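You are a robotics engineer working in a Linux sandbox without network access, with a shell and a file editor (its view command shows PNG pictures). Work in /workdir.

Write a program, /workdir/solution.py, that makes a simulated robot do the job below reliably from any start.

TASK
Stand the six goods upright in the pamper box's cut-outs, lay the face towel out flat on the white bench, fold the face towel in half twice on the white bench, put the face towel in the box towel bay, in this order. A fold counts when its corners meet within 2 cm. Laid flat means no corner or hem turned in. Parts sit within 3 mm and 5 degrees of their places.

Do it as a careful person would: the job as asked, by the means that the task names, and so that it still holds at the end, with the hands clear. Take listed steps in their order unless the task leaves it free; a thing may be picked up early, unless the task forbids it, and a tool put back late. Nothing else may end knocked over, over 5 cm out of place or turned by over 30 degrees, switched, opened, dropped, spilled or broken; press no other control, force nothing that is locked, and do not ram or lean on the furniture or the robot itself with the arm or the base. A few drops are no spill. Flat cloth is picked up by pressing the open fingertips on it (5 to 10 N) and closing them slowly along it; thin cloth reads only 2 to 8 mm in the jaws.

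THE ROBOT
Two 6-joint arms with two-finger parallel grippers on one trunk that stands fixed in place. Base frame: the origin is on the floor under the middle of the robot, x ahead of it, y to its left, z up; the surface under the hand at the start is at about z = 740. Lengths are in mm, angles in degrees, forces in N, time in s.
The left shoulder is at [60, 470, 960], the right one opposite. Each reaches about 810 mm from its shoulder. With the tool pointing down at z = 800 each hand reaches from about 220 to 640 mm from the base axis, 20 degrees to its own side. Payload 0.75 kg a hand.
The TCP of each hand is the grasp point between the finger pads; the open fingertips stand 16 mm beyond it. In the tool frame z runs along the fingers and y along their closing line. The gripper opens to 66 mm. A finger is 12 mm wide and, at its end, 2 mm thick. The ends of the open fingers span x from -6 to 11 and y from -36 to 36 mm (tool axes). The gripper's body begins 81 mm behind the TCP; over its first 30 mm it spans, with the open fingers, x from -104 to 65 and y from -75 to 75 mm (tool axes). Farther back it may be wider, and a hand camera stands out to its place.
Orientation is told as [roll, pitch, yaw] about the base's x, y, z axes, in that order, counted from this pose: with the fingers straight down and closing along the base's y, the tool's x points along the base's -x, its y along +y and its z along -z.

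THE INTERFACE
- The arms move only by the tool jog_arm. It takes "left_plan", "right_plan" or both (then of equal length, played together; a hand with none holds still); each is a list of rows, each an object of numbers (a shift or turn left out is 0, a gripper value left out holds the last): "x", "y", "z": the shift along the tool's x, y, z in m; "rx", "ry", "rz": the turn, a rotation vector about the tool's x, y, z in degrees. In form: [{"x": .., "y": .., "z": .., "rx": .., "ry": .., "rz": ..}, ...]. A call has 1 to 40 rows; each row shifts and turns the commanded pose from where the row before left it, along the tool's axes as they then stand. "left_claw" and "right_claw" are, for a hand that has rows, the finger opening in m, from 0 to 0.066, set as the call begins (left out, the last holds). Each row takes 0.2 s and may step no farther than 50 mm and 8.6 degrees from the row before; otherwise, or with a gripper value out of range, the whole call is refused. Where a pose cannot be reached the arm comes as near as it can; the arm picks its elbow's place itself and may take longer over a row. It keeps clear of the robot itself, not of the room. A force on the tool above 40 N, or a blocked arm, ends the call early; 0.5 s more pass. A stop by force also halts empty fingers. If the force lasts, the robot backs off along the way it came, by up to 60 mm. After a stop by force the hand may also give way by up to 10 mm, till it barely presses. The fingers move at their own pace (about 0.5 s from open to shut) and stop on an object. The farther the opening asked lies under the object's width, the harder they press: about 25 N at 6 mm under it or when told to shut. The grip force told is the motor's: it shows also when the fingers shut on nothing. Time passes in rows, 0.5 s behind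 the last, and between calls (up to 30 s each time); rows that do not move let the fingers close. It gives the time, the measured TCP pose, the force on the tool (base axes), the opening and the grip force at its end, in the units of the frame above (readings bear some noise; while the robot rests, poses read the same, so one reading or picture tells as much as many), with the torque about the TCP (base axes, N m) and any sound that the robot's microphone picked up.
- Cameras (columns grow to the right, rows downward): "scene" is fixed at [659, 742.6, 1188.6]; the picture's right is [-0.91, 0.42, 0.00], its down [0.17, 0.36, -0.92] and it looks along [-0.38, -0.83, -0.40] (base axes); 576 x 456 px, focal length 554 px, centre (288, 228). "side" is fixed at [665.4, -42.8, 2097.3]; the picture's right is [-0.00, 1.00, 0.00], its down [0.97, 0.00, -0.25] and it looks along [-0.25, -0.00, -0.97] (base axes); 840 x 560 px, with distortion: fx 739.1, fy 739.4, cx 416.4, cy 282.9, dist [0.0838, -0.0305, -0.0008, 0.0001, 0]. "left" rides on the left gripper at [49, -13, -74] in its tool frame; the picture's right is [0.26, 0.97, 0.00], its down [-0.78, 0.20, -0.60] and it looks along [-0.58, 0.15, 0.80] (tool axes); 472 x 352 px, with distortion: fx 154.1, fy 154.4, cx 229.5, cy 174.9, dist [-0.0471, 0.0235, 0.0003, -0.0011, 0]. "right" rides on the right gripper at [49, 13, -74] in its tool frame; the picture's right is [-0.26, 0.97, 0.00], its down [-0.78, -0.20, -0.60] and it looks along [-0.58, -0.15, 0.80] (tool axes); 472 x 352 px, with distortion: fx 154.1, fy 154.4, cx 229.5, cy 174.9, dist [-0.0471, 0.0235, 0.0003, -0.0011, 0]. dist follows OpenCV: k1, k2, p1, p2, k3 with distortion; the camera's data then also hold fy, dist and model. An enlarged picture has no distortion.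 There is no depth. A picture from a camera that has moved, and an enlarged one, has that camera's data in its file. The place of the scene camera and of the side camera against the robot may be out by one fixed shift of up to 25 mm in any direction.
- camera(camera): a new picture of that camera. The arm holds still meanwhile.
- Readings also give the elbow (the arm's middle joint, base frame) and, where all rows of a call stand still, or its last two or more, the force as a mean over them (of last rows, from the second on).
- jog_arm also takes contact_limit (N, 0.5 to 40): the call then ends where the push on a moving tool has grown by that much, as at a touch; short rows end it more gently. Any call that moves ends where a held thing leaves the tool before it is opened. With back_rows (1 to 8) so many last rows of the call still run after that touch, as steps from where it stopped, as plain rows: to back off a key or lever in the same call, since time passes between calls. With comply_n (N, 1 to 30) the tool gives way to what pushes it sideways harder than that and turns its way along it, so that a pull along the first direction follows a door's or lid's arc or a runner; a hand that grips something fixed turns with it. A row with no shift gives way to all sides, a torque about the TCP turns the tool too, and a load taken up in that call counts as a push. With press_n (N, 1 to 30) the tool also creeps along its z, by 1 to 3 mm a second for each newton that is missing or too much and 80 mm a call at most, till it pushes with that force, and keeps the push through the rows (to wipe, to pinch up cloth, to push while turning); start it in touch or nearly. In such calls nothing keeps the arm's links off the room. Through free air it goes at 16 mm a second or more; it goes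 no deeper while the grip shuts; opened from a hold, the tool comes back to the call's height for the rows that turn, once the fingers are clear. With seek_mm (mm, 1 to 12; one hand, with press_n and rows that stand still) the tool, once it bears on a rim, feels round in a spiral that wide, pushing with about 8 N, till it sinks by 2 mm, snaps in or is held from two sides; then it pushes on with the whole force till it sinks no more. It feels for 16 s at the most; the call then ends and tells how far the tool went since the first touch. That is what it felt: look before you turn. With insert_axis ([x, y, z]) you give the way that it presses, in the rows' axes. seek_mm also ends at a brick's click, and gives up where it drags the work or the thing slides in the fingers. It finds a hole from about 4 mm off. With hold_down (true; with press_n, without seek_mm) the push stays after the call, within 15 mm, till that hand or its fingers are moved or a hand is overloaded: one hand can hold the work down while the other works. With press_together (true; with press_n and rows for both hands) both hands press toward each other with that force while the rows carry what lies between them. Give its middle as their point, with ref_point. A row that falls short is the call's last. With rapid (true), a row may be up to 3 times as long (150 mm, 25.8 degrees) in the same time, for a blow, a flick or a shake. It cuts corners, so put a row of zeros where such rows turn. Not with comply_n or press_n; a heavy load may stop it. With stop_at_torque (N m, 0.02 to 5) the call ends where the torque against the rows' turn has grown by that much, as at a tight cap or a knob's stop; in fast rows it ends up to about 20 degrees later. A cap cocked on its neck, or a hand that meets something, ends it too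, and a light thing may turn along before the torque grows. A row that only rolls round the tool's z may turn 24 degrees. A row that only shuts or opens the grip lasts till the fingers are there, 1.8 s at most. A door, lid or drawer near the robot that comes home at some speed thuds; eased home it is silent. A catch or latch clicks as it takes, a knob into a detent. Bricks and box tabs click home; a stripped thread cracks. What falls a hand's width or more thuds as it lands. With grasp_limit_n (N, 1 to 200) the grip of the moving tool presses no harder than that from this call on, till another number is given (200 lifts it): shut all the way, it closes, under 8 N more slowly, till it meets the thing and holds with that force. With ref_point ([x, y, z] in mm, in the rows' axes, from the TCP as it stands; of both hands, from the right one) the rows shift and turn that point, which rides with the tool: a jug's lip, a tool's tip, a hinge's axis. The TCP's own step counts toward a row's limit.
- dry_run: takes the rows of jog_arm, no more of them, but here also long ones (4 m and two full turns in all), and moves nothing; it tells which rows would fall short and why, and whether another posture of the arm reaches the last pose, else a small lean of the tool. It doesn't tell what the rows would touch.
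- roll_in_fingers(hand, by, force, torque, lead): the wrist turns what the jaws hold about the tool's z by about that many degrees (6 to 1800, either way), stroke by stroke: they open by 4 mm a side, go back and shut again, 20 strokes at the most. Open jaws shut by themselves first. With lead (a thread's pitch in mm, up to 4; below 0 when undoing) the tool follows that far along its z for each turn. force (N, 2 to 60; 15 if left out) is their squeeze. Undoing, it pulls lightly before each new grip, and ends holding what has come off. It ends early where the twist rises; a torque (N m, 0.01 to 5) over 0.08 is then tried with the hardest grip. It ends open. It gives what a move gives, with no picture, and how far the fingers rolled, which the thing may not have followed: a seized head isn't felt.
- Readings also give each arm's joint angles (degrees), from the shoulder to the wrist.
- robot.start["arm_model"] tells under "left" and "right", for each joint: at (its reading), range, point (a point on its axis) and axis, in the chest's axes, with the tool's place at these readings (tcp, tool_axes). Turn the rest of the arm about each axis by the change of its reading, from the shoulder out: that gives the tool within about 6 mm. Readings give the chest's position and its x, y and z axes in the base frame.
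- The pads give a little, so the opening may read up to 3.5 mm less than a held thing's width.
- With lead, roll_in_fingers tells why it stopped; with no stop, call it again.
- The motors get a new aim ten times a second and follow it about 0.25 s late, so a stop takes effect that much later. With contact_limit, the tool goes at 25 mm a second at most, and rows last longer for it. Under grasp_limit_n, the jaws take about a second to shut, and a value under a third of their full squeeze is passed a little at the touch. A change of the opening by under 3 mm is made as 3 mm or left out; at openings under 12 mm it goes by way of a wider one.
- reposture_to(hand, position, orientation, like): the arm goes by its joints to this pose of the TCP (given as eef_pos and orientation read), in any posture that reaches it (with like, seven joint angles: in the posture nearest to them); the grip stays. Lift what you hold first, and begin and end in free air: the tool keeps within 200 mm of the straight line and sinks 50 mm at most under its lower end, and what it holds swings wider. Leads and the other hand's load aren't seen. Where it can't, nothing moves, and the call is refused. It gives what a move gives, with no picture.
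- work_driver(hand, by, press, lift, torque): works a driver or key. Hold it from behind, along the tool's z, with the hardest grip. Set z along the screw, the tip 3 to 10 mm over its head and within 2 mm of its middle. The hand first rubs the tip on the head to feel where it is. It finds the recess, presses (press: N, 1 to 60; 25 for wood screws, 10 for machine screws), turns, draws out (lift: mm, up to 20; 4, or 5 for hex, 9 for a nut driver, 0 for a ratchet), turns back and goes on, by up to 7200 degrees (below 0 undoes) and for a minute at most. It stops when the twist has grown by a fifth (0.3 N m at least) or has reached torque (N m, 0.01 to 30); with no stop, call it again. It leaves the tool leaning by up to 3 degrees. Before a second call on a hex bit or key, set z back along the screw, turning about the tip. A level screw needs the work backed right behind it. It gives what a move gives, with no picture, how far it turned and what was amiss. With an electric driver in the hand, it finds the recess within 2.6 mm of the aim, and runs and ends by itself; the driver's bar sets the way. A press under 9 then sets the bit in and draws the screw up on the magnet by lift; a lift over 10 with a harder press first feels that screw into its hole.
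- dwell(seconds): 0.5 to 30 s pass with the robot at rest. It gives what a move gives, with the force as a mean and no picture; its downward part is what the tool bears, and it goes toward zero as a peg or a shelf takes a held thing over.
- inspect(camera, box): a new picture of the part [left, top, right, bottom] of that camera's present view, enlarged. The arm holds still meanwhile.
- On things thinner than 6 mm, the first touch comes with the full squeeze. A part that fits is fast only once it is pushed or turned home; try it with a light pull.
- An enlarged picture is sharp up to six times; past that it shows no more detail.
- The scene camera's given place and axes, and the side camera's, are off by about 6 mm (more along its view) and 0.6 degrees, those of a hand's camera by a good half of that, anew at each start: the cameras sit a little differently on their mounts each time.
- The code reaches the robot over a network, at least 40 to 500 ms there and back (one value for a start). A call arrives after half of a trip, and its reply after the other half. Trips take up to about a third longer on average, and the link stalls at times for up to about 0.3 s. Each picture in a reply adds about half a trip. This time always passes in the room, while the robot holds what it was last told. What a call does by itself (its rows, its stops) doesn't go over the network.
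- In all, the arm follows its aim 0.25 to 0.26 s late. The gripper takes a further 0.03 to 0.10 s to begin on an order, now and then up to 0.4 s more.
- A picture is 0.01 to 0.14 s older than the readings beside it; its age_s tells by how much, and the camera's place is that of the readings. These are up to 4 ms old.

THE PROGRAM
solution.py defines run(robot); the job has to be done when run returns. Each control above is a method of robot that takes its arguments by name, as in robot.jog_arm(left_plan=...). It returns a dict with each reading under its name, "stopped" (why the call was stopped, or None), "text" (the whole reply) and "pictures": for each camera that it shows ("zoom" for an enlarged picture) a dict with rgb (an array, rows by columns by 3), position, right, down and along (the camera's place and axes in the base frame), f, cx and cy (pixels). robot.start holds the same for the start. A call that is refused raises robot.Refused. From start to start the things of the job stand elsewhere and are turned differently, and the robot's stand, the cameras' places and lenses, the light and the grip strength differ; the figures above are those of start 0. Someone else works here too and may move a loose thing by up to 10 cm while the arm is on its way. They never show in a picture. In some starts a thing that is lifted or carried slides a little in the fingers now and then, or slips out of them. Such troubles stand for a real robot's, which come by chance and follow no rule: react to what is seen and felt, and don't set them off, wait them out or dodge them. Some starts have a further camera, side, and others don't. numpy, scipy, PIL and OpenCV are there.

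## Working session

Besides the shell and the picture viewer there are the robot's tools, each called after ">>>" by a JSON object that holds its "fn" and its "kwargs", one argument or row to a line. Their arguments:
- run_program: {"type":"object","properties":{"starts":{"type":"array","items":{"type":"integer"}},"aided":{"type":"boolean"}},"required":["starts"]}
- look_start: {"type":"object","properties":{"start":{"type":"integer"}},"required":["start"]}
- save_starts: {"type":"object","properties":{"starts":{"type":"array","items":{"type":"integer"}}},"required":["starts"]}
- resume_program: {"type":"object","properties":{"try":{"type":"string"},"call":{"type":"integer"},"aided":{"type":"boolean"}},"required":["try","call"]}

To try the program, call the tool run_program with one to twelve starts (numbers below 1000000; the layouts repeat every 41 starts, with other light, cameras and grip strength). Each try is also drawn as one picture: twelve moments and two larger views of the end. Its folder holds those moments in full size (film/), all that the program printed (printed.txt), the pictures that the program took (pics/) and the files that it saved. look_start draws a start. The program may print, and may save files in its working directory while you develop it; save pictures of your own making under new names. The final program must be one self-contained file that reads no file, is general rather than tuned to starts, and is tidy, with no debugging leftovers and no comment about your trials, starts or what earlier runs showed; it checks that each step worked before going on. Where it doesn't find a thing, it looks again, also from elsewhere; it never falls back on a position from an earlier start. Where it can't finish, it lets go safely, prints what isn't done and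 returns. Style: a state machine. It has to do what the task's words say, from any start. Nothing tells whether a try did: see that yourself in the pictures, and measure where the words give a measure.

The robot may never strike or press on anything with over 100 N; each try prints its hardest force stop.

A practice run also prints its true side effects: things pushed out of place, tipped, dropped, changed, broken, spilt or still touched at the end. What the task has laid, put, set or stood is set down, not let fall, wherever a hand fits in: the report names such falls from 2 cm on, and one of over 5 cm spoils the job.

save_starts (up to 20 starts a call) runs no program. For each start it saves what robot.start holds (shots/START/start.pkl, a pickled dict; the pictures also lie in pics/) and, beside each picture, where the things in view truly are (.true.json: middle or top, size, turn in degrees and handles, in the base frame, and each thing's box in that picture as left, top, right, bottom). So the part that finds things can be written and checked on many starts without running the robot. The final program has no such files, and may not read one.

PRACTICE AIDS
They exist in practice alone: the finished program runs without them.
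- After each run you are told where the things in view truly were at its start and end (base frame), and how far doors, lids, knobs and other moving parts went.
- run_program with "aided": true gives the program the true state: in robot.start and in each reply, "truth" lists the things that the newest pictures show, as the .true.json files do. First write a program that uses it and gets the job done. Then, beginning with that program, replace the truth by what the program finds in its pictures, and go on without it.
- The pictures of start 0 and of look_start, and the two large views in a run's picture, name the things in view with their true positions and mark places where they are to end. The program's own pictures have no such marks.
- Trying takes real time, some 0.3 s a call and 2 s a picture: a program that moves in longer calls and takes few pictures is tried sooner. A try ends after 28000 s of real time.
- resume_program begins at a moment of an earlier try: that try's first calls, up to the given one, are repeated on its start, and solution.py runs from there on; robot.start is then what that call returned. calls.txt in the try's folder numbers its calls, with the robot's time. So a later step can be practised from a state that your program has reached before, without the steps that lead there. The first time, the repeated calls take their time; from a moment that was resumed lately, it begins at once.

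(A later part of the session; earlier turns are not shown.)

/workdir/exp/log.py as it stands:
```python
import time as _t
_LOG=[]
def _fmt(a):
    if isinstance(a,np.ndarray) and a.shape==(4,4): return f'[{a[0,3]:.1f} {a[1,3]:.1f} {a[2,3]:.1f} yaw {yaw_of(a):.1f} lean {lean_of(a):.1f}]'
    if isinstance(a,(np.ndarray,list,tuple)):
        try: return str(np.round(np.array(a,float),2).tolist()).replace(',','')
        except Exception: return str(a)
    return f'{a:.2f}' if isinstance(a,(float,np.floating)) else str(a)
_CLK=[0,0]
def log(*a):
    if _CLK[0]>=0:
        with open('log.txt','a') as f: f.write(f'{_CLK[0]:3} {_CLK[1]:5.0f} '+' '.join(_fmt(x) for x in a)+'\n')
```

View /workdir/dbg/a.png

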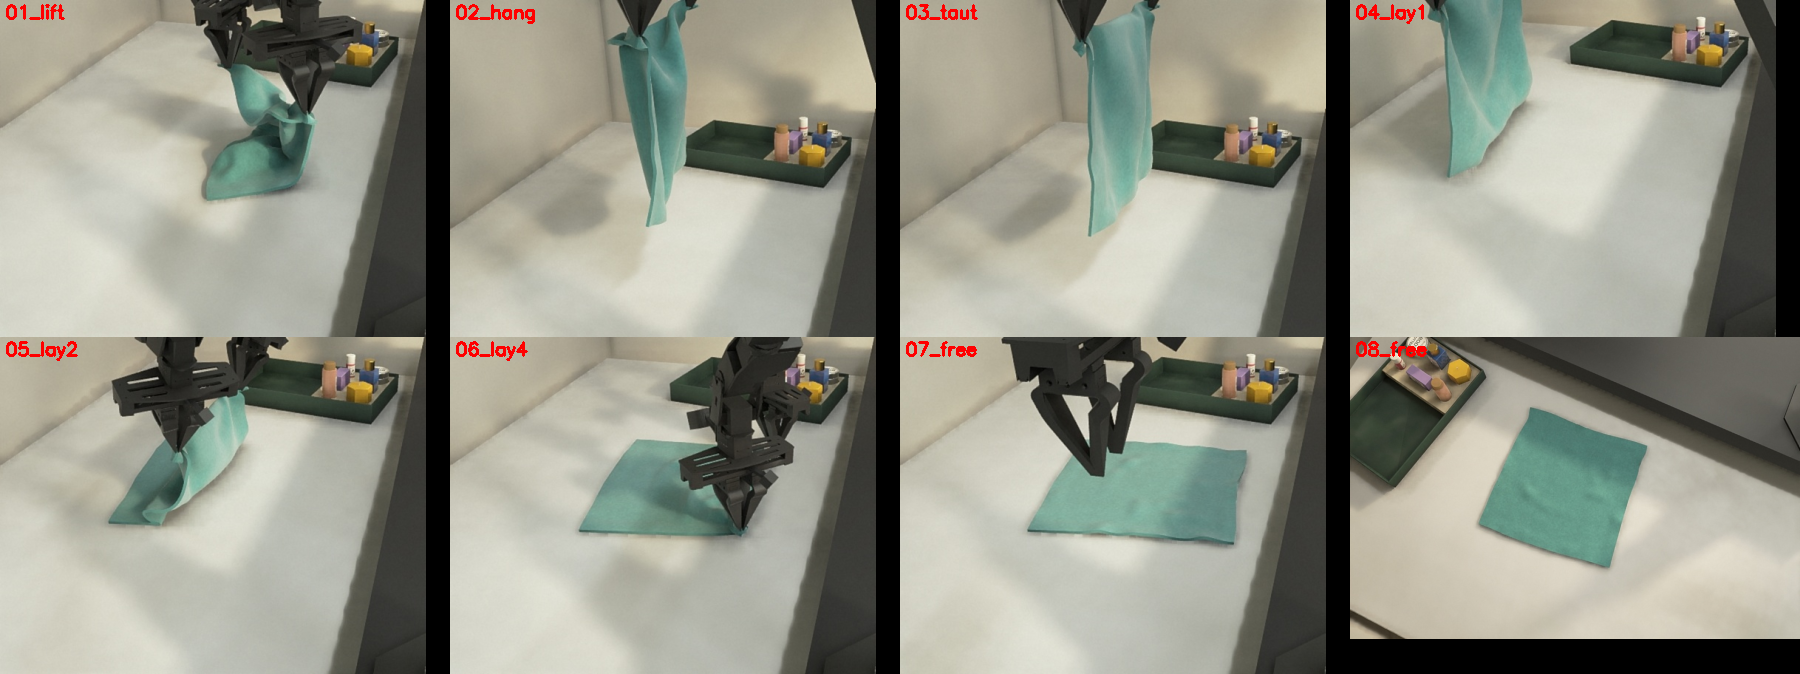

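```bash
cd /workdir && ls && cat build.sh && wc -l src/*.py exp/*.py && cat src/10_arm.py
```

```text
build.sh
d1.py
d10.py
d11.py
d12.py
d13.py
d14.py
d2.py
d3.py
d4.py
d5.py
d6.py
d7.py
d8.py
d9.py
dbg
dev.py
exp
fit0.py
kin0.py
kin1.py
lay0.py
lib.py
mont.py
pics
runs
shots
sm.py
solution.py
src
start0
t1.py
t2.py
t3.py
#!/bin/sh
# build.sh final -> tidy solution.py ; build.sh [extra.py ...] -> solution.py with logging
cd /workdir
python3 - "$@" <<'P'
import glob,sys,re
parts=[open(f).read().strip('\n') for f in sorted(glob.glob('src/*.py'))]
s=parts[0]+'\n\n'+'\n\n\n'.join(parts[1:])+'\n'
lg=open('exp/log.py').read()
open('lib.py','w').write(s+lg+'\n_CLK[0]=-1\n')
if sys.argv[1:]==['final']: s=re.sub(r'(?m)^\s*log\(.*\n','',s) if False else ''.join(l for l in s.splitlines(True) if not l.lstrip().startswith('log('))
else:
    s+='\n\n'+lg+open('exp/hook.py').read()
    for f in sys.argv[1:]: s+='\n\n'+open(f).read()
open('solution.py','w').write(s)
compile(s,'solution.py','exec')
P
    8 src/00_head.py
  245 src/10_arm.py
  180 src/20_shapes.py
  123 src/30_view.py
  186 src/40_find.py
  108 src/50_rig.py
  117 src/60_plan.py
  334 src/70_goods.py
    9 src/90_job.py
   83 exp/core0.py
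   19 exp/e1.py
   21 exp/e2.py
   28 exp/e3.py
   18 exp/e4.py
   56 exp/e5.py
   23 exp/e6.py
   16 exp/e7.py
   11 exp/g1.py
   53 exp/hook.py
   12 exp/log.py
   17 exp/t1.py
   27 exp/tw.py
 1694 total
# ------------------------------------------------------------------ geometry

UP = np.array([0.0, 0.0, 1.0])


class Trouble(Exception):
    """A step that did not work; the state machine decides how to go on."""


class Stopped(Trouble):
    """A move that the robot ended early."""


def first(entry):
    return entry[0]


def unit(v):
    return np.asarray(v, float) / (np.linalg.norm(v, axis=-1, keepdims=True) + 1e-12)


def wrap(angle, period=360.0):
    return (angle + period / 2) % period - period / 2


def heading(v):
    return float(np.degrees(np.arctan2(v[1], v[0])))


def toward(angle):
    return np.array([np.cos(np.radians(angle)), np.sin(np.radians(angle)), 0.0])


def at_height(p, z):
    return np.array([p[0], p[1], z], float)


def turn(vector):
    return Rotation.from_rotvec(vector, degrees=True).as_matrix()


def turn_vector(matrix):
    return Rotation.from_matrix(matrix).as_rotvec(degrees=True)


def pose(place=(0, 0, 0), axes=None):
    T = np.eye(4)
    T[:3, 3] = place
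    if axes is not None:
        T[:3, :3] = axes
    return T


def about(axis, angle):
    """The pose that is turned about axis 0, 1 or 2."""
    c, s = np.cos(np.radians(angle)), np.sin(np.radians(angle))
    i, j = (axis + 1) % 3, (axis + 2) % 3
    T = np.eye(4)
    T[i, i], T[i, j], T[j, i], T[j, j] = c, -s, s, c
    return T


def inverse(T):
    return pose(-T[:3, :3].T @ T[:3, 3], T[:3, :3].T)


def apply(T, points):
    return np.asarray(points, float) @ T[:3, :3].T + T[:3, 3]


def shifted(T, shift):
    return pose(T[:3, 3] + shift, T[:3, :3])


def nudge(change):
    """The pose made of a shift and a turn vector."""
    return pose(change[:3], turn(change[3:]))


def difference(A, B):
    """The shift and the turn vector that lead from A to B, in the axes of A."""
    change = inverse(A) @ B
    return np.concatenate([change[:3, 3], turn_vector(change[:3, :3])])


def upright(place, yaw):
    return pose(place) @ about(2, yaw)


def yaw_of(T):
    return heading(T[:2, 0])


def lean_of(T):
    return float(np.degrees(np.arccos(np.clip(T[2, 2], -1, 1))))


def blend(A, B, share):
    part = turn(turn_vector(B[:3, :3] @ A[:3, :3].T) * share)
    return pose(A[:3, 3] + share * (B[:3, 3] - A[:3, 3]), part @ A[:3, :3])


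def tool(place, facing, tilt=0.0):
    """A tool pose whose camera looks along `facing`; with tilt the fingers point that way too."""
    return pose(place) @ about(2, facing) @ about(1, 180 - tilt)


# ------------------------------------------------------------------ arms


def told_pose(picture):
    axes = Rotation.from_matrix(np.transpose([picture["right"], picture["down"], picture["along"]]))
    return pose(picture["position"], axes.as_matrix())


class Lens:
    """How points in a camera's frame map to its pixels."""

    def __init__(self, picture):
        self.size = np.array(np.shape(picture["rgb"])[1::-1])
        self.focal = np.array([picture["f"], picture.get("fy", picture["f"])])
        self.centre = np.array([picture["cx"], picture["cy"]])
        self.dist = np.array(picture.get("dist", np.zeros(5)), float)

    def project(self, points):
        x, y = np.moveaxis(points[..., :2] / np.maximum(points[..., 2:], 1e-3), -1, 0).clip(-9, 9)
        k1, k2, p1, p2, k3 = self.dist
        r2 = np.minimum(x * x + y * y, 4)
        scale = 1 + r2 * (k1 + r2 * (k2 + r2 * k3))
        bent = [x * scale + 2 * p1 * x * y + p2 * (r2 + 2 * x * x), y * scale + p1 * (r2 + 2 * y * y) + 2 * p2 * x * y]
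        return np.stack(bent, -1) * self.focal + self.centre

    def rays(self, pixels):
        flat = (np.reshape(pixels, (-1, 1, 2)) - self.centre) / self.focal
        straight = cv2.undistortPoints(flat, np.eye(3), self.dist)[:, 0]
        return unit(np.column_stack([straight, np.ones(len(straight))]))


class Arm:
    """Kinematics and state of one arm.

    The joints are: azimuth, lean of the upper arm, bend of the elbow, roll of the forearm, pitch
    and roll of the wrist. They truly stand `offsets` away from where the motors read them. `goal`
    is the true pose that is wanted and `aim` what the robot was told to get there.
    """

    def __init__(self, name, start):
        model = start["arm_model"][name]
        points = np.array(model["point"]) + start["chest position"]
        self.name = name
        self.side = 1 if name == "left" else -1
        self.shoulder = points[1]
        self.upper = np.linalg.norm(points[3] - points[1])
        self.fore = np.linalg.norm(points[5] - points[3])
        self.hand = np.linalg.norm(np.array(model["tcp"]) - model["point"][5])
        self.offsets = np.zeros(6)
        self.read(start)
        self.camera = self.camera_as_told = inverse(self.reading) @ told_pose(start["pictures"][name])
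        self.lens = Lens(start["pictures"][name])
        self.halt()
        used = [0, 1, 3, 4, 5, 6]
        zero = np.array(model["at"])[used] - self.joints(self.reading)
        zero[[0, 3, 5]] = 0
        self.limits = np.array(model["range"])[used] - zero[:, None]

    def read(self, reply):
        angles = Rotation.from_euler("xyz", reply[self.name + "_orientation"], degrees=True)
        self.reading = pose(reply[self.name + "_eef_pos"], angles.as_matrix()) @ about(1, 180)
        self.force = np.array(reply[self.name + "_contact_force"])
        self.opening = reply[self.name + "_gripper_width"]
        self.angles = reply[self.name + "_joint angles"]

    def forward(self, q):
        elbow = upright(self.shoulder, q[0]) @ about(1, q[1]) @ pose(UP * self.upper)
        wrist = elbow @ about(1, q[2]) @ pose(UP * self.fore)
        return wrist @ about(2, q[3]) @ about(1, q[4]) @ about(2, q[5]) @ pose(UP * self.hand)

    def wrist(self, T):
        return T[:3, 3] - self.hand * T[:3, 2] - self.shoulder

    def joints(self, T):
        w = self.wrist(T)
        a, b, d = self.upper, self.fore, np.linalg.norm(w)
        bend = np.arccos(np.clip((d * d - a * a - b * b) / (2 * a * b), -1, 1))
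        lean = np.arctan2(np.hypot(w[0], w[1]), w[2]) - np.arctan2(b * np.sin(bend), a + b * np.cos(bend))
        R = (about(2, heading(w)) @ about(1, np.degrees(lean + bend)))[:3, :3].T @ T[:3, :3]
        rest = np.arctan2(R[1, 2], R[0, 2]), np.arccos(np.clip(R[2, 2], -1, 1)), np.arctan2(R[2, 1], -R[2, 0])
        return np.array([heading(w), *np.degrees([lean, bend, *rest])])

    def ease(self, T):
        """Degrees by which the pose stays off joint limits, a straight elbow and a straight wrist."""
        q = self.joints(T) - self.offsets
        room = np.minimum(q - self.limits[:, 0], self.limits[:, 1] - q).min()
        beyond = max(0.0, np.linalg.norm(self.wrist(T)) - self.upper - self.fore)
        return min(room - 3, (q[2] - 18) / 2, q[4] - 15, 100 - abs(q[3])) - beyond

    def within_reach(self, T):
        """The pose, drawn toward the shoulder if the elbow would have to be straight."""
        w = self.wrist(T)
        most = np.sqrt(max((self.upper + self.fore - 6) ** 2 - w[2] ** 2, 1))
        return shifted(T, -toward(heading(w)) * max(0.0, np.hypot(w[0], w[1]) - most))

    def leg(self, A, B):
        """The way from A to B as a function of the share gone; wide turns go the way the joints can."""
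        a, b = self.joints(A), self.joints(B)
        if abs(b[5] - a[5]) < 100:
            return lambda share: blend(A, B, share)
        return lambda share: pose(blend(A, B, share)[:3, 3], self.forward(a + share * (b - a))[:3, :3])

    def bearing(self, place):
        return heading(np.asarray(place)[:2] - self.shoulder[:2])

    def distance(self, place):
        return float(np.linalg.norm(np.asarray(place)[:2] - self.shoulder[:2]))

    def truly(self, reading):
        return self.forward(self.joints(reading) + self.offsets)

    @property
    def now(self):
        return self.truly(self.reading)

    def halt(self):
        self.aim, self.goal = self.reading, self.now
        self.trim, self.slack = np.zeros(6), np.zeros(6)

    def command(self, T, press=0.0):
        """The aim for the next goal: each joint is told to lead by what weight and friction take away."""
        q = self.joints(self.within_reach(T))
        lever = self.distance(T[:3, 3] - 100 * T[:3, 2]) / 1000
        lead = np.array([0.15, 0.26 - lever + press, -0.11, 0.2, 0.27, 0.22])
        play = np.array([0.28, 3.6 * lever - 0.13, 0.9, 0.36, 0.48, 0.45])
        self.slack = np.clip(self.slack + 5 * (q - self.joints(self.within_reach(self.goal))), -play, 0)
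        self.goal = T
        return self.within_reach(self.forward(q - self.offsets + lead + self.slack + self.trim))

    def learn(self, gain=1.0):
        """Make later aims allow for what the joints now lack, in free air."""
        lack = self.joints(self.within_reach(self.goal)) - self.joints(self.now)
        self.trim = (self.trim + gain * lack).clip(-1.2, 1.2)


def row(before, after):
    values = difference(before, after) / [1000, 1000, 1000, 1, 1, 1]
    return dict(zip(("x", "y", "z", "rx", "ry", "rz"), map(float, values)))
```

```bash
cd /workdir && cat src/00*.py 2>/dev/null; cat src/20_shapes.py src/30_view.py
```

```text
from functools import cached_property, lru_cache
from itertools import product

import cv2
import numpy as np
from scipy.optimize import least_squares
from scipy.spatial import ConvexHull
from scipy.spatial.transform import Rotation

# ------------------------------------------------------------------ shapes


def ring(diameter, sides=40):
    return np.array([toward(360 * k / sides)[:2] for k in range(sides)]) * diameter / 2


def oblong(x, y):
    return np.array([[-x, -y], [x, -y], [x, y], [-x, y]]) / 2


def level(outline, z):
    return np.column_stack([outline, np.full(len(outline), z)])


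def hull(points):
    return np.unique(ConvexHull(points).equations.round(4), axis=0)


def prism(outline, low, high):
    return hull(np.vstack([level(outline, low), level(outline, high)]))


def edge(a, b, faces=(UP, UP), crease=True, light=0, bevel=0.0, step=3.0):
    """Points on the edge where two faces meet.

    Without `crease` it shows only as an outline. With light = 1 or -1 the picture is brighter or
    darker on the side to which the second face looks.
    """
    a, b = np.array(a, float), np.array(b, float)
    count = max(1, round(np.linalg.norm(b - a) / step))
    points = a + (np.arange(count)[:, None] + 0.5) / count * (b - a)
    rest = [*unit(b - a), *faces[0], *faces[1], crease, light, bevel]
    return np.column_stack([points, np.tile(rest, (count, 1))])


def side_normals(outline):
    return np.cross(level(unit(np.roll(outline, -1, 0) - outline), 0), UP)


def rim(outline, z, cap=1, side=1, **options):
    corners = level(outline, z)
    ends = zip(corners, np.roll(corners, -1, 0), side_normals(outline))
    return np.vstack([edge(a, b, (cap * UP, side * n), **options) for a, b, n in ends])


def posts(outline, low, high, **options):
    normals = side_normals(outline)
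    corners = zip(outline, np.roll(normals, 1, 0), normals)
    return np.vstack([edge([*c, low], [*c, high], (m, n), len(outline) < 9, **options) for c, m, n in corners])


def hidden(points, eye, solids, margin):
    """Which points lie behind one of the convex solids, grown by the margin."""
    found = np.zeros(len(points), bool)
    for planes in solids:
        depth = points @ planes[:, :3].T + planes[:, 3] - margin
        rate = (eye - points) @ planes[:, :3].T
        cross = -depth / np.where(abs(rate) < 1e-9, 1e-9, rate)
        enter = np.where(rate <= -1e-9, cross, 0).max(1).clip(0)
        leave = np.where(rate > -1e-9, cross, 1).min(1)
        found |= enter < leave
    return found


class Shape:
    """A thing as convex solids that hide and edges that show."""

    def __init__(self, solids, edges):
        self.solids = solids
        self.edges = np.vstack(edges)

    def seen_from(self, eye):
        """The visible edge points, their directions and the directions to their brighter side."""
        points, along, first, second = np.split(self.edges[:, :12], 4, 1)
        crease, light, bevel = np.split(self.edges[:, 12:], 3, 1)
        ray = eye - points
        front = [(ray * face).sum(1) > 0 for face in (first, second)]
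        outline = front[0] != front[1]
        across = unit(np.cross(along, ray))
        across *= np.sign((across * (first + second)).sum(1, keepdims=True))
        core = (first + second) / (1 + (first * second).sum(1, keepdims=True))
        points = points + bevel * (np.where(outline[:, None], across, unit(first + second)) - core)
        shown = outline | (front[0] & (crease[:, 0] > 0))
        shown[shown] = ~hidden(points[shown], eye, self.solids, -0.8)
        return points[shown], along[shown], (light * second)[shown]


class Moved(Shape):
    """A shape as told in another frame."""

    def __init__(self, shape, offset):
        self.shape, self.offset = shape, offset

    def seen_from(self, eye):
        points, along, light = self.shape.seen_from(apply(inverse(self.offset), eye))
        return apply(self.offset, points), along @ self.offset[:3, :3].T, light @ self.offset[:3, :3].T


@lru_cache(maxsize=None)
def fingers(opening):
    """Both fingers in the tool's frame."""
    body = np.array([[8.3, 0, 16], [-1.4, 0, 16], [8.3, 2.1, 16], [-1.4, 2.1, 16],
                     [20, 0, -45], [-24, 0, -45], [28, 36, -45], [-24, 30, -45],
                     [24, 0, -80], [-40, 0, -80], [36, 60, -80], [-40, 60, -80]])
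    lines = np.array([[[7.8, 0, 16], [-0.9, 0, 16], [0, -1, 0]],
                      [[-1.8, 0.1, 15], [-14.5, 3.7, -20], [0, -1, 0]],
                      [[8.5, 2.55, 15], [13.3, 13.4, -9], [1, 0, 0]]])
    solids, edges = [], []
    for mirror in ([1, 1, 1], [1, -1, 1]):
        aside = [0, opening / 2, 0]
        solids.append(hull((body + aside) * mirror))
        for a, b, out in lines:
            edges.append(edge((a + aside) * mirror, (b + aside) * mirror, (-UP, out * mirror), light=1, step=1))
    return Shape(solids, edges)


class Good(Shape):
    """A good as a stack of (outline, foot, top) parts; its frame lies in the middle of its foot.

    `period` is the turn after which it looks the same (0 if round), `grip` the height at which it
    is held and `tint` the span of its redness and blueness with the height of that colour.
    """

    def __init__(self, name, parts, bevel, period, place, grip, tint, marks=()):
        edges = [rim(ring(diameter), z, light=-1, step=2) for diameter, z in marks]
        for outline, low, high in parts:
            edges += [rim(outline, low, cap=-1, crease=low > 0, bevel=bevel * (low == 0), step=2),
                      rim(outline, high, bevel=bevel, step=2),
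                      posts(outline, low, high, bevel=bevel * (len(outline) < 9), step=2)]
        super().__init__([prism(*part) for part in parts], edges)
        self.name, self.period, self.grip, self.tint = name, period, grip, tint
        self.clear = 0.33 if tint else 0.28
        self.outline = parts[0][0]
        self.height = parts[-1][2]
        self.radius = float(np.linalg.norm(self.outline, axis=1).max())
        self.seat = pose([*place, HOLE_FLOOR])

    def width(self, facing):
        return float(np.ptp(self.outline @ toward(facing + 90)[:2]))

    def alike(self, T):
        return [T @ about(2, angle) for angle in range(0, 360, self.period or 15)]


BENCH = 740.0
WALL_TOP, INSERT_TOP, HOLE_FLOOR, BAY_FLOOR = 38.4, 31.0, 14.0, 4.0
BAY_MIDDLE = np.array([0.0, -65.0, BAY_FLOOR])
GOODS = [
    Good("butter tin", [(ring(50), 0, 42)], 2.3, 0, (-61, 127.1), 35, None, marks=[(42, 42)]),
    Good("beeswax candle", [(ring(50.8, 6), 0, 48)], 1.5, 60, (61, 127.1), 38, (0.08, 0.4, -3, -0.65, 42)),
    Good("guest soap", [(oblong(58, 24), 0, 48)], 1.1, 180, (-2, 65.1), 37, (0.06, 0.28, 0.14, 0.5, 36)),
    Good("lip balm", [(ring(19), 0, 48), (ring(19), 48, 66)], 1.0, 0, (-66, 65.1), 50, (0.34, 2, -0.12, 0.4, 24)),
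    Good("bath oil bottle", [(oblong(32, 32), 0, 62), (ring(21), 62, 82)], 1.3, 90, (1, 127.1), 52,
         (-1, -0.05, 0.15, 1, 50)),
    Good("salts tube", [(ring(28), 0, 76), (ring(23), 76, 88)], 1.0, 0, (65, 65.1), 62, (0.14, 0.36, -0.42, -0.07, 60)),
]


def box_shape():
    """The box, with its frame under its middle and the insert toward +y."""
    outer, inner = oblong(200.3, 330), oblong(191.8, 321.6)
    insert = oblong(191.8, 129.8) + [0, 95.9]
    solids = [prism(oblong(3.5, 330) + [x, 0], 1, WALL_TOP - 1) for x in (-98, 98)]
    solids += [prism(oblong(200, 3.5) + [0, y], 1, WALL_TOP - 1) for y in (-163, 163)]
    solids.append(prism(insert, 0, INSERT_TOP))
    wall = dict(crease=False, light=1, bevel=1.2, step=5)
    inside = rim(inner, WALL_TOP, side=-1, **wall)
    edges = [rim(outer, WALL_TOP, **wall), rim(outer, 0, cap=-1, **wall), inside[inside[:, 1] > 45],
             rim(insert, BAY_FLOOR, cap=-1, crease=False, light=-1, step=4)[:48],
             rim(insert, INSERT_TOP, crease=False, light=-1, step=4)[:48],
             rim(insert, INSERT_TOP, light=-1, step=4)[48:]]
    for good in GOODS:
        hole = good.outline * (1 + 0.65 / abs(good.outline).max(0)) + good.seat[:2, 3]
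        edges.append(rim(hole, INSERT_TOP, side=-1, light=-1))
    return Shape(solids, edges)


BOX = box_shape()

# ------------------------------------------------------------------ pictures


def sample(image, pixels):
    """The image at pixel positions, counted from its corner."""
    flat = (np.reshape(pixels, (-1, 2)) - 0.5).astype(np.float32)
    rows = -(-len(flat) // 1000)
    table = np.resize(flat, (rows, 1000, 2))
    values = cv2.remap(image, table, None, cv2.INTER_LINEAR, borderMode=cv2.BORDER_REPLICATE)
    return values.reshape(rows * 1000, -1)[:len(flat)].reshape(np.shape(pixels)[:-1] + image.shape[2:])


class View:
    """One picture of a hand camera."""

    def __init__(self, picture, arm):
        self.arm, self.reading, self.opening = arm, arm.reading, arm.opening
        self.rgb = np.asarray(picture["rgb"])
        self.lens = Lens(picture)
        self.smooth = cv2.GaussianBlur(self.rgb.astype(np.float32), (0, 0), 0.6)
        white = cv2.GaussianBlur(cv2.dilate(self.smooth.max(2), np.ones((25, 25))), (0, 0), 10) + 20
        red, green, blue = cv2.split(self.smooth / white[..., None])
        self.tones = cv2.merge([(red + green + blue) / 3, 1.5 * (red - green), 1.5 * (blue - green)])
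        self.locate()

    def locate(self):
        self.hand = self.arm.truly(self.reading)
        self.eye = self.hand @ self.arm.camera

    def project(self, points):
        return self.lens.project((np.asarray(points, float) - self.eye[:3, 3]) @ self.eye[:3, :3])

    def ground(self, pixels, z):
        rays = self.lens.rays(pixels) @ self.eye[:3, :3].T
        return self.eye[:3, 3] + rays * (z - self.eye[2, 3]) / np.minimum(rays[:, 2:], -0.02)

    def inside(self, pixels, border=2):
        return ((pixels > border) & (pixels < self.lens.size - border)).all(-1)

    def unhidden(self, points, others=(), margin=1.5):
        """Which points are in the picture and behind neither the fingers nor the other (shape, pose)s."""
        free = self.inside(self.project(points))
        for shape, T in [(fingers(self.opening), self.hand), *others]:
            back = inverse(T)
            free[free] = ~hidden(apply(back, points[free]), apply(back, self.eye[:3, 3]), shape.solids, margin)
        return free

    @cached_property
    def colours(self):
        """Logarithmic brightness, redness and blueness of each pixel against the bench's white."""
        grid = np.stack(np.meshgrid(*[np.linspace(3, n - 3, 40) for n in self.lens.size]), -1).reshape(-1, 2)
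        spots = self.ground(grid, BENCH)
        on_bench = (abs(spots[:, 0] - 560) < 280) & (abs(spots[:, 1]) < 600)
        logs = np.log(self.smooth + 8)
        red, green, blue = cv2.split(logs)
        colours = cv2.merge([logs.max(2), red - green, blue - green])
        found = sample(colours, grid[on_bench] if on_bench.sum() > 50 else grid)
        found = found[(found[:, 0] > np.percentile(found[:, 0], 90) - 0.5) & (abs(found[:, 1] - 0.03) < 0.25)]
        return colours - (np.median(found, 0) if len(found) else np.float32([5.2, 0, 0]))

    def edges(self, shape, T, others=()):
        """The shape's edge points that should show: own points, pixels, normals in the picture, light."""
        points, along, light = shape.seen_from(apply(inverse(T), self.eye[:3, 3]))
        world = apply(T, points)
        pixels = self.project(world)
        keep = self.inside(pixels) if others is None else self.unhidden(world, others)
        normals = unit(self.project(apply(T, points + 0.1 * along)) - pixels)[:, ::-1] * [1, -1]
        light = np.sign(((self.project(apply(T, points + 0.1 * light)) - pixels) * normals).sum(1).round(9))
        return points[keep], pixels[keep], normals[keep], light[keep]

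    def contrast(self, pixels, normals, light, gap=1.0):
        """How clearly the picture changes across these pixels."""
        step = sample(self.tones, pixels + gap * normals) - sample(self.tones, pixels - gap * normals)
        return np.where(light == 0, np.linalg.norm(step, axis=-1), np.maximum(step[..., 0] * light, 0))

    def nearest_edges(self, pixels, normals, light, window):
        """For each pixel the clearest near edge along its normal, and how much to trust it."""
        steps = np.arange(-window - 0.5, window + 0.6, 0.5)
        lines = pixels[:, None] + steps[:, None] * normals[:, None]
        strength = self.contrast(lines, normals[:, None], light[:, None]) * self.inside(lines, 1)
        before, here, after = strength[:, :-2], strength[:, 1:-1], strength[:, 2:]
        merit = (here >= before) * (here > after) * here / (here + 0.1) * np.exp(-(steps[1:-1] / window) ** 2)
        best = np.arange(len(pixels)), merit.argmax(1)
        before, here, after = before[best], here[best], after[best]
        fine = (0.25 * (after - before) / np.maximum(2 * here - before - after, 1e-6)).clip(-0.25, 0.25)
        trust = np.clip((here - 0.02) / 0.04, 0, 1) * (merit[best] > 0)
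        return pixels + (steps[1:-1][best[1]] + fine)[:, None] * normals, trust


def fit(shape, start, views, spread, windows=(8, 5, 3, 2), others=()):
    """Move a shape until its edges lie on those in the views.

    `spread` tells how far it may stray from `start` in each of its six freedoms. Gives the pose,
    the share of its edge points that were met, and their number.
    """
    spread = np.array(spread, float)
    free = np.flatnonzero(spread)
    change = np.zeros(6)
    for window in windows:
        matches = []
        for view in views:
            points, pixels, normals, light = view.edges(shape, start @ nudge(change), others)
            if len(points):
                matches.append((view, points, normals, *view.nearest_edges(pixels, normals, light, window)))
        if not matches:
            return start, 0.0, 0
        trust = np.concatenate([match[4] for match in matches])

        def misses(change):
            T = start @ nudge(change)
            return np.concatenate([((v.project(apply(T, p)) - found) * n).sum(1) for v, p, n, found, _ in matches])

        miss = misses(change)
        slopes = np.transpose([(misses(change + 0.01 * np.eye(6)[k]) - miss) / 0.01 for k in free])
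        move = np.zeros(len(free))
        for scale in np.array([0.6, 0.4, 0.3, 0.2, 0.2, 0.2]) * window:
            weight = trust / (1 + ((miss + slopes @ move) / scale) ** 2) / (0.5 * window) ** 2
            firm = (slopes.T * weight) @ slopes + np.diag(spread[free] ** -2)
            move = -np.linalg.solve(firm, slopes.T @ (weight * miss) + change[free] / spread[free] ** 2)
        change[free] += move
    met = trust * (abs(misses(change)) < 0.8)
    return start @ nudge(change), float(met.mean()), int(met.sum())
```

```bash
cd /workdir && cat src/40_find.py src/50_rig.py
```

```text
# ------------------------------------------------------------------ finding the box and the goods

ON_BENCH = (1, 1, 0, 0, 0, 1)


class Chart:
    """A grid over part of the bench, with x down its rows and y along its columns."""

    def __init__(self, low, high, cell):
        self.low, self.cell = np.array(low, float), cell
        axes = [np.arange(a, b, cell) for a, b in zip(low, high)]
        self.spots = np.stack(np.meshgrid(*axes, indexing="ij"), -1)

    def paint(self, view, image, z, others=()):
        """The image as it would lie at height z, and the cells that the view shows."""
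        points = level(self.spots.reshape(-1, 2), z)
        shown = view.unhidden(points, others) & (unit(points - view.eye[:3, 3])[:, 2] < -0.4)
        return sample(image, view.project(points).reshape(self.spots.shape)), shown.reshape(self.spots.shape[:2])


def fit_camera(arm, views):
    """Find how the hand camera sits on its mount, from the fingers in its pictures."""
    mount = difference(arm.camera_as_told, arm.camera)
    for window in (14, 8, 4, 2, 2):
        matches = []
        for view in views:
            points, pixels, normals, light = view.edges(fingers(view.opening), view.hand, None)
            matches.append((view, points, normals, *view.nearest_edges(pixels, normals, light, window)))

        def misses(mount):
            arm.camera = arm.camera_as_told @ nudge(mount)
            for view in views:
                view.locate()
            found = [((v.project(apply(v.hand, p)) - at) * n).sum(1) * trust for v, p, n, at, trust in matches]
            return np.concatenate([np.concatenate(found) / len(views), mount / [3, 3, 6, 0.3, 0.3, 0.3]])

        mount = least_squares(misses, mount, loss="cauchy", f_scale=window / 6).x
        misses(mount)
    return np.median([fit(fingers(v.opening), v.hand, [v], [1e-3] * 6, (2,), None)[1] for v in views])


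def box_guesses(views, count=4):
    """Likely poses of the box, from where the bench is green and where it is cream."""
    chart = Chart((100, -750), (950, 750), 6)
    green, cream, seen = np.zeros((3, *chart.spots.shape[:2]), np.float32)
    for view in views:
        colours, shown = chart.paint(view, view.colours, BENCH + 25)
        bright, red, blue = cv2.split(colours)
        green += shown * (red < -0.04) * (blue < 0.05) * ((bright < -0.6) | (red < -0.3))
        cream += shown * (bright > -0.6) * (blue < -0.07) * (abs(red) < 0.2)
        seen += shown
    green, cream = green / np.maximum(seen, 1), cream / np.maximum(seen, 1)
    plain = (seen > 0) - green
    spots = level(Chart((-210, -210), (211, 211), 6).spots.reshape(-1, 2), 0)
    scores = []
    for yaw in range(0, 360, 6):
        x, y, _ = apply(about(2, -yaw), spots).T.reshape(3, 71, 71)
        box = (abs(x) < 100) & (abs(y) < 165)
        bay, insert = box & (y < 33), (abs(x) < 90) & (abs(y - 97) < 56)
        around = (abs(x) < 125) & (abs(y) < 190) & ~box
        parts = (green, 1.0 * bay - insert - around + 2.0 * (box & ~bay & ~insert)), (plain, -1.0 * bay), (cream, insert)
        scores.append(sum(cv2.filter2D(a, -1, np.float32(k), borderType=cv2.BORDER_CONSTANT) for a, k in parts))
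    scores, guesses = np.array(scores), []
    for _ in range(count):
        k, i, j = np.unravel_index(scores.argmax(), scores.shape)
        if scores[k, i, j] > 150:
            guesses.append(upright([*chart.spots[i, j], BENCH], 6 * k))
        scores[np.arange(k - 3, k + 4) % 60, max(i - 8, 0):i + 9, max(j - 8, 0):j + 9] = 0
    return guesses


def sight_box(view, guess, doubt, others=()):
    """The box's pose as one view has it when the arm's readings may be `doubt` degrees off, or None."""
    best = (None, 0.0, 0)
    tilts = [(0, 0)] + [(a, b) for a in (-doubt, doubt) for b in (-doubt, doubt)] * (doubt > 1.5)
    for pitch, yaw in tilts:
        start = view.eye @ nudge([0, 0, 0, pitch, yaw, 0]) @ inverse(view.eye) @ guess
        found = fit(BOX, start, [view], np.array([8, 8, 6, 1.5, 1.5, 2]) * doubt, (16, 12, 8, 5, 3, 2, 2), others)
        best = max(best, found, key=lambda result: result[1] * result[2])
        if best[1] > 0.8:
            break
    return best[0] if best[1] > 0.62 and best[2] > 110 else None


def fit_joints(sightings, box):
    """Find the joints' offsets and the box's pose from (view, box in the camera's frame) pairs."""
    arms = list({view.arm.name: view.arm for view, _ in sightings}.values())
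    insert = pose([0, 80, INSERT_TOP])
    spread = np.array([0.5, 0.5, 0.8, 0.2, 0.2, 0.12])

    def misses(x):
        for arm, offsets in zip(arms, x[3:].reshape(-1, 6)):
            arm.offsets = offsets.copy()
        for view, _ in sightings:
            view.locate()
        true = upright([x[0], x[1], BENCH], x[2]) @ insert
        found = [difference(true, view.eye @ seen @ insert) / spread for view, seen in sightings]
        return np.concatenate([*found, x[3:] / 2.5])

    x = np.concatenate([box[:2, 3], [yaw_of(box)], *[arm.offsets for arm in arms]])
    x = least_squares(misses, x, loss="soft_l1").x
    return upright([x[0], x[1], BENCH], x[2]), misses(x)[:6 * len(sightings)].reshape(-1, 6)


def best_of(shape, poses, views, others=()):
    """Of poses that differ only by a shift, the one whose edges show best, and its merit."""
    merit, count = np.zeros(len(poses)), 8
    for view in views:
        points, pixels, normals, light = view.edges(shape, poses[0], others)
        if len(points):
            pick = slice(None, None, len(points) // 80 + 1)
            moved = view.project(apply(poses[0], points[pick]) + (poses[:, None, :3, 3] - poses[0, :3, 3]))
            across = view.contrast(moved, normals[pick], light[pick], 1.5)
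            along = view.contrast(moved, normals[pick, ::-1] * [1, -1], 0, 1.5)
            clear = np.maximum(across - along, 0)
            merit += (clear / (clear + 0.08) * view.inside(moved)).sum(1)
            count += moved.shape[1]
    return poses[merit.argmax()], merit.max() / count


def settle(good, guesses, views, reach, others=()):
    """Fit a good that rests on the bench within `reach` of one of the guesses. Gives pose and share met."""
    steps = np.linspace(-reach, reach, 13)
    shifts = sorted(([x, y, 0] for x in steps for y in steps), key=np.linalg.norm)
    tried = [best_of(good, np.array([shifted(T, s) for s in shifts]), views, others) for T in guesses]
    best = (guesses[0], 0.0, 0)
    for T, _ in sorted(tried, key=lambda entry: -entry[1])[:3]:
        flat = upright(T[:3, 3], 0)
        moved = Moved(good, inverse(flat) @ T)
        found, share, count = fit(moved, flat, views, [5, 5, 0, 0, 0, 6 * bool(good.period or lean_of(T) > 45)],
                                  (5, 3, 2, 2), others)
        best = max(best, (found @ moved.offset, share, count), key=lambda result: result[1])
    return best[0], best[1] * (best[2] > 25)


def good_mask(good, view):
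    """Where the picture has the good's colour or, on the tin, the print of its lid."""
    bright, red, blue = cv2.split(view.colours)
    if good.tint:
        return np.float32((red > good.tint[0]) & (red < good.tint[1]) & (blue > good.tint[2]) & (blue < good.tint[3]))
    size = 2 * int(view.lens.focal[0] / 55) + 1
    paper = cv2.morphologyEx(bright, cv2.MORPH_CLOSE, np.ones((size, size)))
    return np.float32((paper - bright > 0.15) & (paper > -0.45) & (abs(red) < 0.09) & (abs(blue) < 0.09))


def lying_poses(good, middle):
    """The ways in which a good may lie on its side with its middle over a point."""
    sides = (90, 0) if good.period == 180 else (90,)
    for side in sides:
        centre = at_height(middle, BENCH + good.width(side - 90) / 2)
        for yaw in range(0, 360, 12):
            yield upright(centre, yaw) @ about(1, 90) @ about(2, -side) @ pose([0, 0, -good.height / 2])


def find_good(good, views, box, others):
    """The pose of a good anywhere on the bench outside the box, or None."""
    chart = Chart((140, -760), (950, 760), 4)
    height = good.tint[4] if good.tint else good.height
    votes, seen = np.zeros((2, *chart.spots.shape[:2]), np.float32)
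    for view in views:
        mask, shown = chart.paint(view, good_mask(good, view), BENCH + height)
        votes += mask * shown
        seen += shown
    local = apply(inverse(box), level(chart.spots.reshape(-1, 2), 0)).reshape(*seen.shape, 3)
    votes *= (abs(local[..., 0]) > 104) | (abs(local[..., 1]) > 169)
    votes /= np.maximum(seen, 1)
    around = cv2.blur(votes, (21, 21)) * 441 - cv2.blur(votes, (13, 13)) * 169
    votes = cv2.GaussianBlur(votes, (0, 0), min(good.radius, 20) / 8) - (0 if good.tint else around / 60)
    best = (None, 0.45 if good.tint else 0.3)
    for _ in range(3):
        peak = np.unravel_index(votes.argmax(), votes.shape)
        if votes[peak] < 0.06 or best[1] > 0.6:
            break
        middle = at_height(chart.spots[peak], BENCH)
        votes[np.linalg.norm(chart.spots - middle[:2], axis=-1) < 35] = 0
        showing = [view for view in views if view.unhidden(middle[None] + UP * height, margin=4)[0]]
        showing = sorted(showing, key=lambda view: np.linalg.norm(view.eye[:3, 3] - middle) / view.lens.focal[0])[:3]
        found = settle(good, [upright(middle, yaw) for yaw in range(0, good.period or 1, 10)], showing, 18, others)
        if good.tint and found[1] < 0.7:
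            lying, share = settle(good, list(lying_poses(good, middle)), showing, 18, others)
            found = max(found, (lying, share - 0.08), key=lambda result: result[1])
        best = max(best, found, key=lambda result: result[1])
        if not good.tint and best[0] is not None:
            break
    return best[0]

# ------------------------------------------------------------------ moving and looking


class Rig:
    """The robot's controls, in true poses."""

    def __init__(self, robot):
        self.robot = robot
        self.left, self.right = self.arms = [Arm(name, robot.start) for name in ("left", "right")]

    def take(self, reply):
        for arm in self.arms:
            arm.read(reply)
        return reply

    def play(self, paths, claws=None, **options):
        """Send {arm: aims}, all equally many."""
        aims = {arm: [arm.aim] for arm in paths}
        for step in zip(*paths.values()):
            parts = max(rows_for(aims[arm][-1], aim, 49, 8.4) for arm, aim in zip(paths, step))
            for arm, aim in zip(paths, step):
                aims[arm] += [blend(aims[arm][-1], aim, (k + 1) / parts) for k in range(parts)]
        for begin in range(0, len(aims[arm]) - 1, 40):
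            call = {arm.name + "_claw": float(np.clip(width, 0, 66)) / 1000 for arm, width in (claws or {}).items()}
            for arm in paths:
                part = aims[arm][begin:begin + 41]
                call[arm.name + "_plan"] = [row(*pair) for pair in zip(part, part[1:])]
                arm.aim = part[-1]
            reply = self.take(self.robot.jog_arm(**call, **options))
            if reply["stopped"]:
                for arm in paths:
                    arm.halt()
                raise Stopped(reply["stopped"])

    def move(self, routes, speed=30.0, claws=None, press=0.0, **options):
        """Take each arm of {arm: true poses} along straight lines through its poses, leg by leg together.

        The speed is in mm a row. With `press` the shoulder leads downward by so many degrees more.
        """
        paths = {arm: [] for arm in routes}
        for ends in zip(*routes.values()):
            legs = {arm: arm.leg(arm.goal, end) for arm, end in zip(routes, ends)}
            count = max(rows_for(way(s), way(s + 0.2), speed / 5, 1.0) for way in legs.values() for s in (0, 0.4, 0.8))
            steps = np.arange(1, count + 1) / count
            for arm, way in legs.items():
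                paths[arm] += [arm.command(way(s), press) for s in steps - 0.08 * np.sin(2 * np.pi * steps)]
        self.play(paths, claws, **options)

    def travel(self, targets, height, speed=30.0, claws=None):
        """Go to {arm: true pose}, and sideways only at this height or above it."""
        routes = {}
        for arm, T in targets.items():
            routes[arm] = [shifted(end, UP * max(0.0, height - end[2, 3])) for end in (arm.goal, T)] + [T]
            arm.trim = np.zeros(6)
        self.move(routes, speed, claws)

    def shift(self, arm, by, speed=20.0, **options):
        self.move({arm: [shifted(arm.goal, by)]}, speed, **options)

    def grip(self, claws, **options):
        self.play({arm: [arm.aim] * 3 for arm in claws}, claws, **options)

    def correct(self, arms, tolerance, tries=2):
        """Work off what the soft joints leave between the goals and where the tools are."""
        for _ in range(tries):
            astray = [arm for arm in arms if np.linalg.norm(arm.goal[:3, 3] - arm.now[:3, 3]) > tolerance]
            if not astray:
                return
            for arm in astray:
                arm.learn()
            self.play({arm: [arm.command(arm.goal)] for arm in astray})

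    def press(self, arms, rows, claws=None, **options):
        """A call in which the robot feels its own way, so that its aim is only roughly known after it."""
        try:
            self.play({arm: [arm.aim] * rows for arm in arms}, claws, **options)
        except Stopped:
            pass
        for arm in arms:
            arm.halt()

    def resync(self, *arms):
        """Tell the arms, which are in free air, their aims anew."""
        for arm in arms:
            arm.halt()
            angles = Rotation.from_matrix((arm.aim @ about(1, -180))[:3, :3]).as_euler("xyz", degrees=True)
            self.take(self.robot.reposture_to(hand=arm.name, position=arm.aim[:3, 3].tolist(), orientation=angles.tolist()))

    def look(self, arm, at=None):
        """A picture of the hand's camera, enlarged round the points `at` if given."""
        if at is None:
            picture = self.robot.camera(camera=arm.name)["pictures"][arm.name]
        else:
            pixels = arm.lens.project(apply(inverse(arm.now @ arm.camera), at))
            size = arm.lens.size
            half = size * np.clip((np.ptp(pixels, axis=0) / size).max(), 0.2, 1) / 2
            middle = np.clip((pixels.min(0) + pixels.max(0)) / 2, half, size - half)
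            box = [int(round(edge)) for edge in (*(middle - half), *(middle + half))]
            picture = self.robot.inspect(camera=arm.name, box=box)["pictures"]["zoom"]
        arm.reading = told_pose(picture) @ inverse(arm.camera_as_told)
        return View(picture, arm)


def rows_for(A, B, shift, angle):
    """How many rows lead from A to B if each may shift and turn so far."""
    sizes = np.linalg.norm(difference(A, B).reshape(2, 3), axis=1)
    return max(1, int(np.ceil((sizes / [shift, angle]).max())))
```

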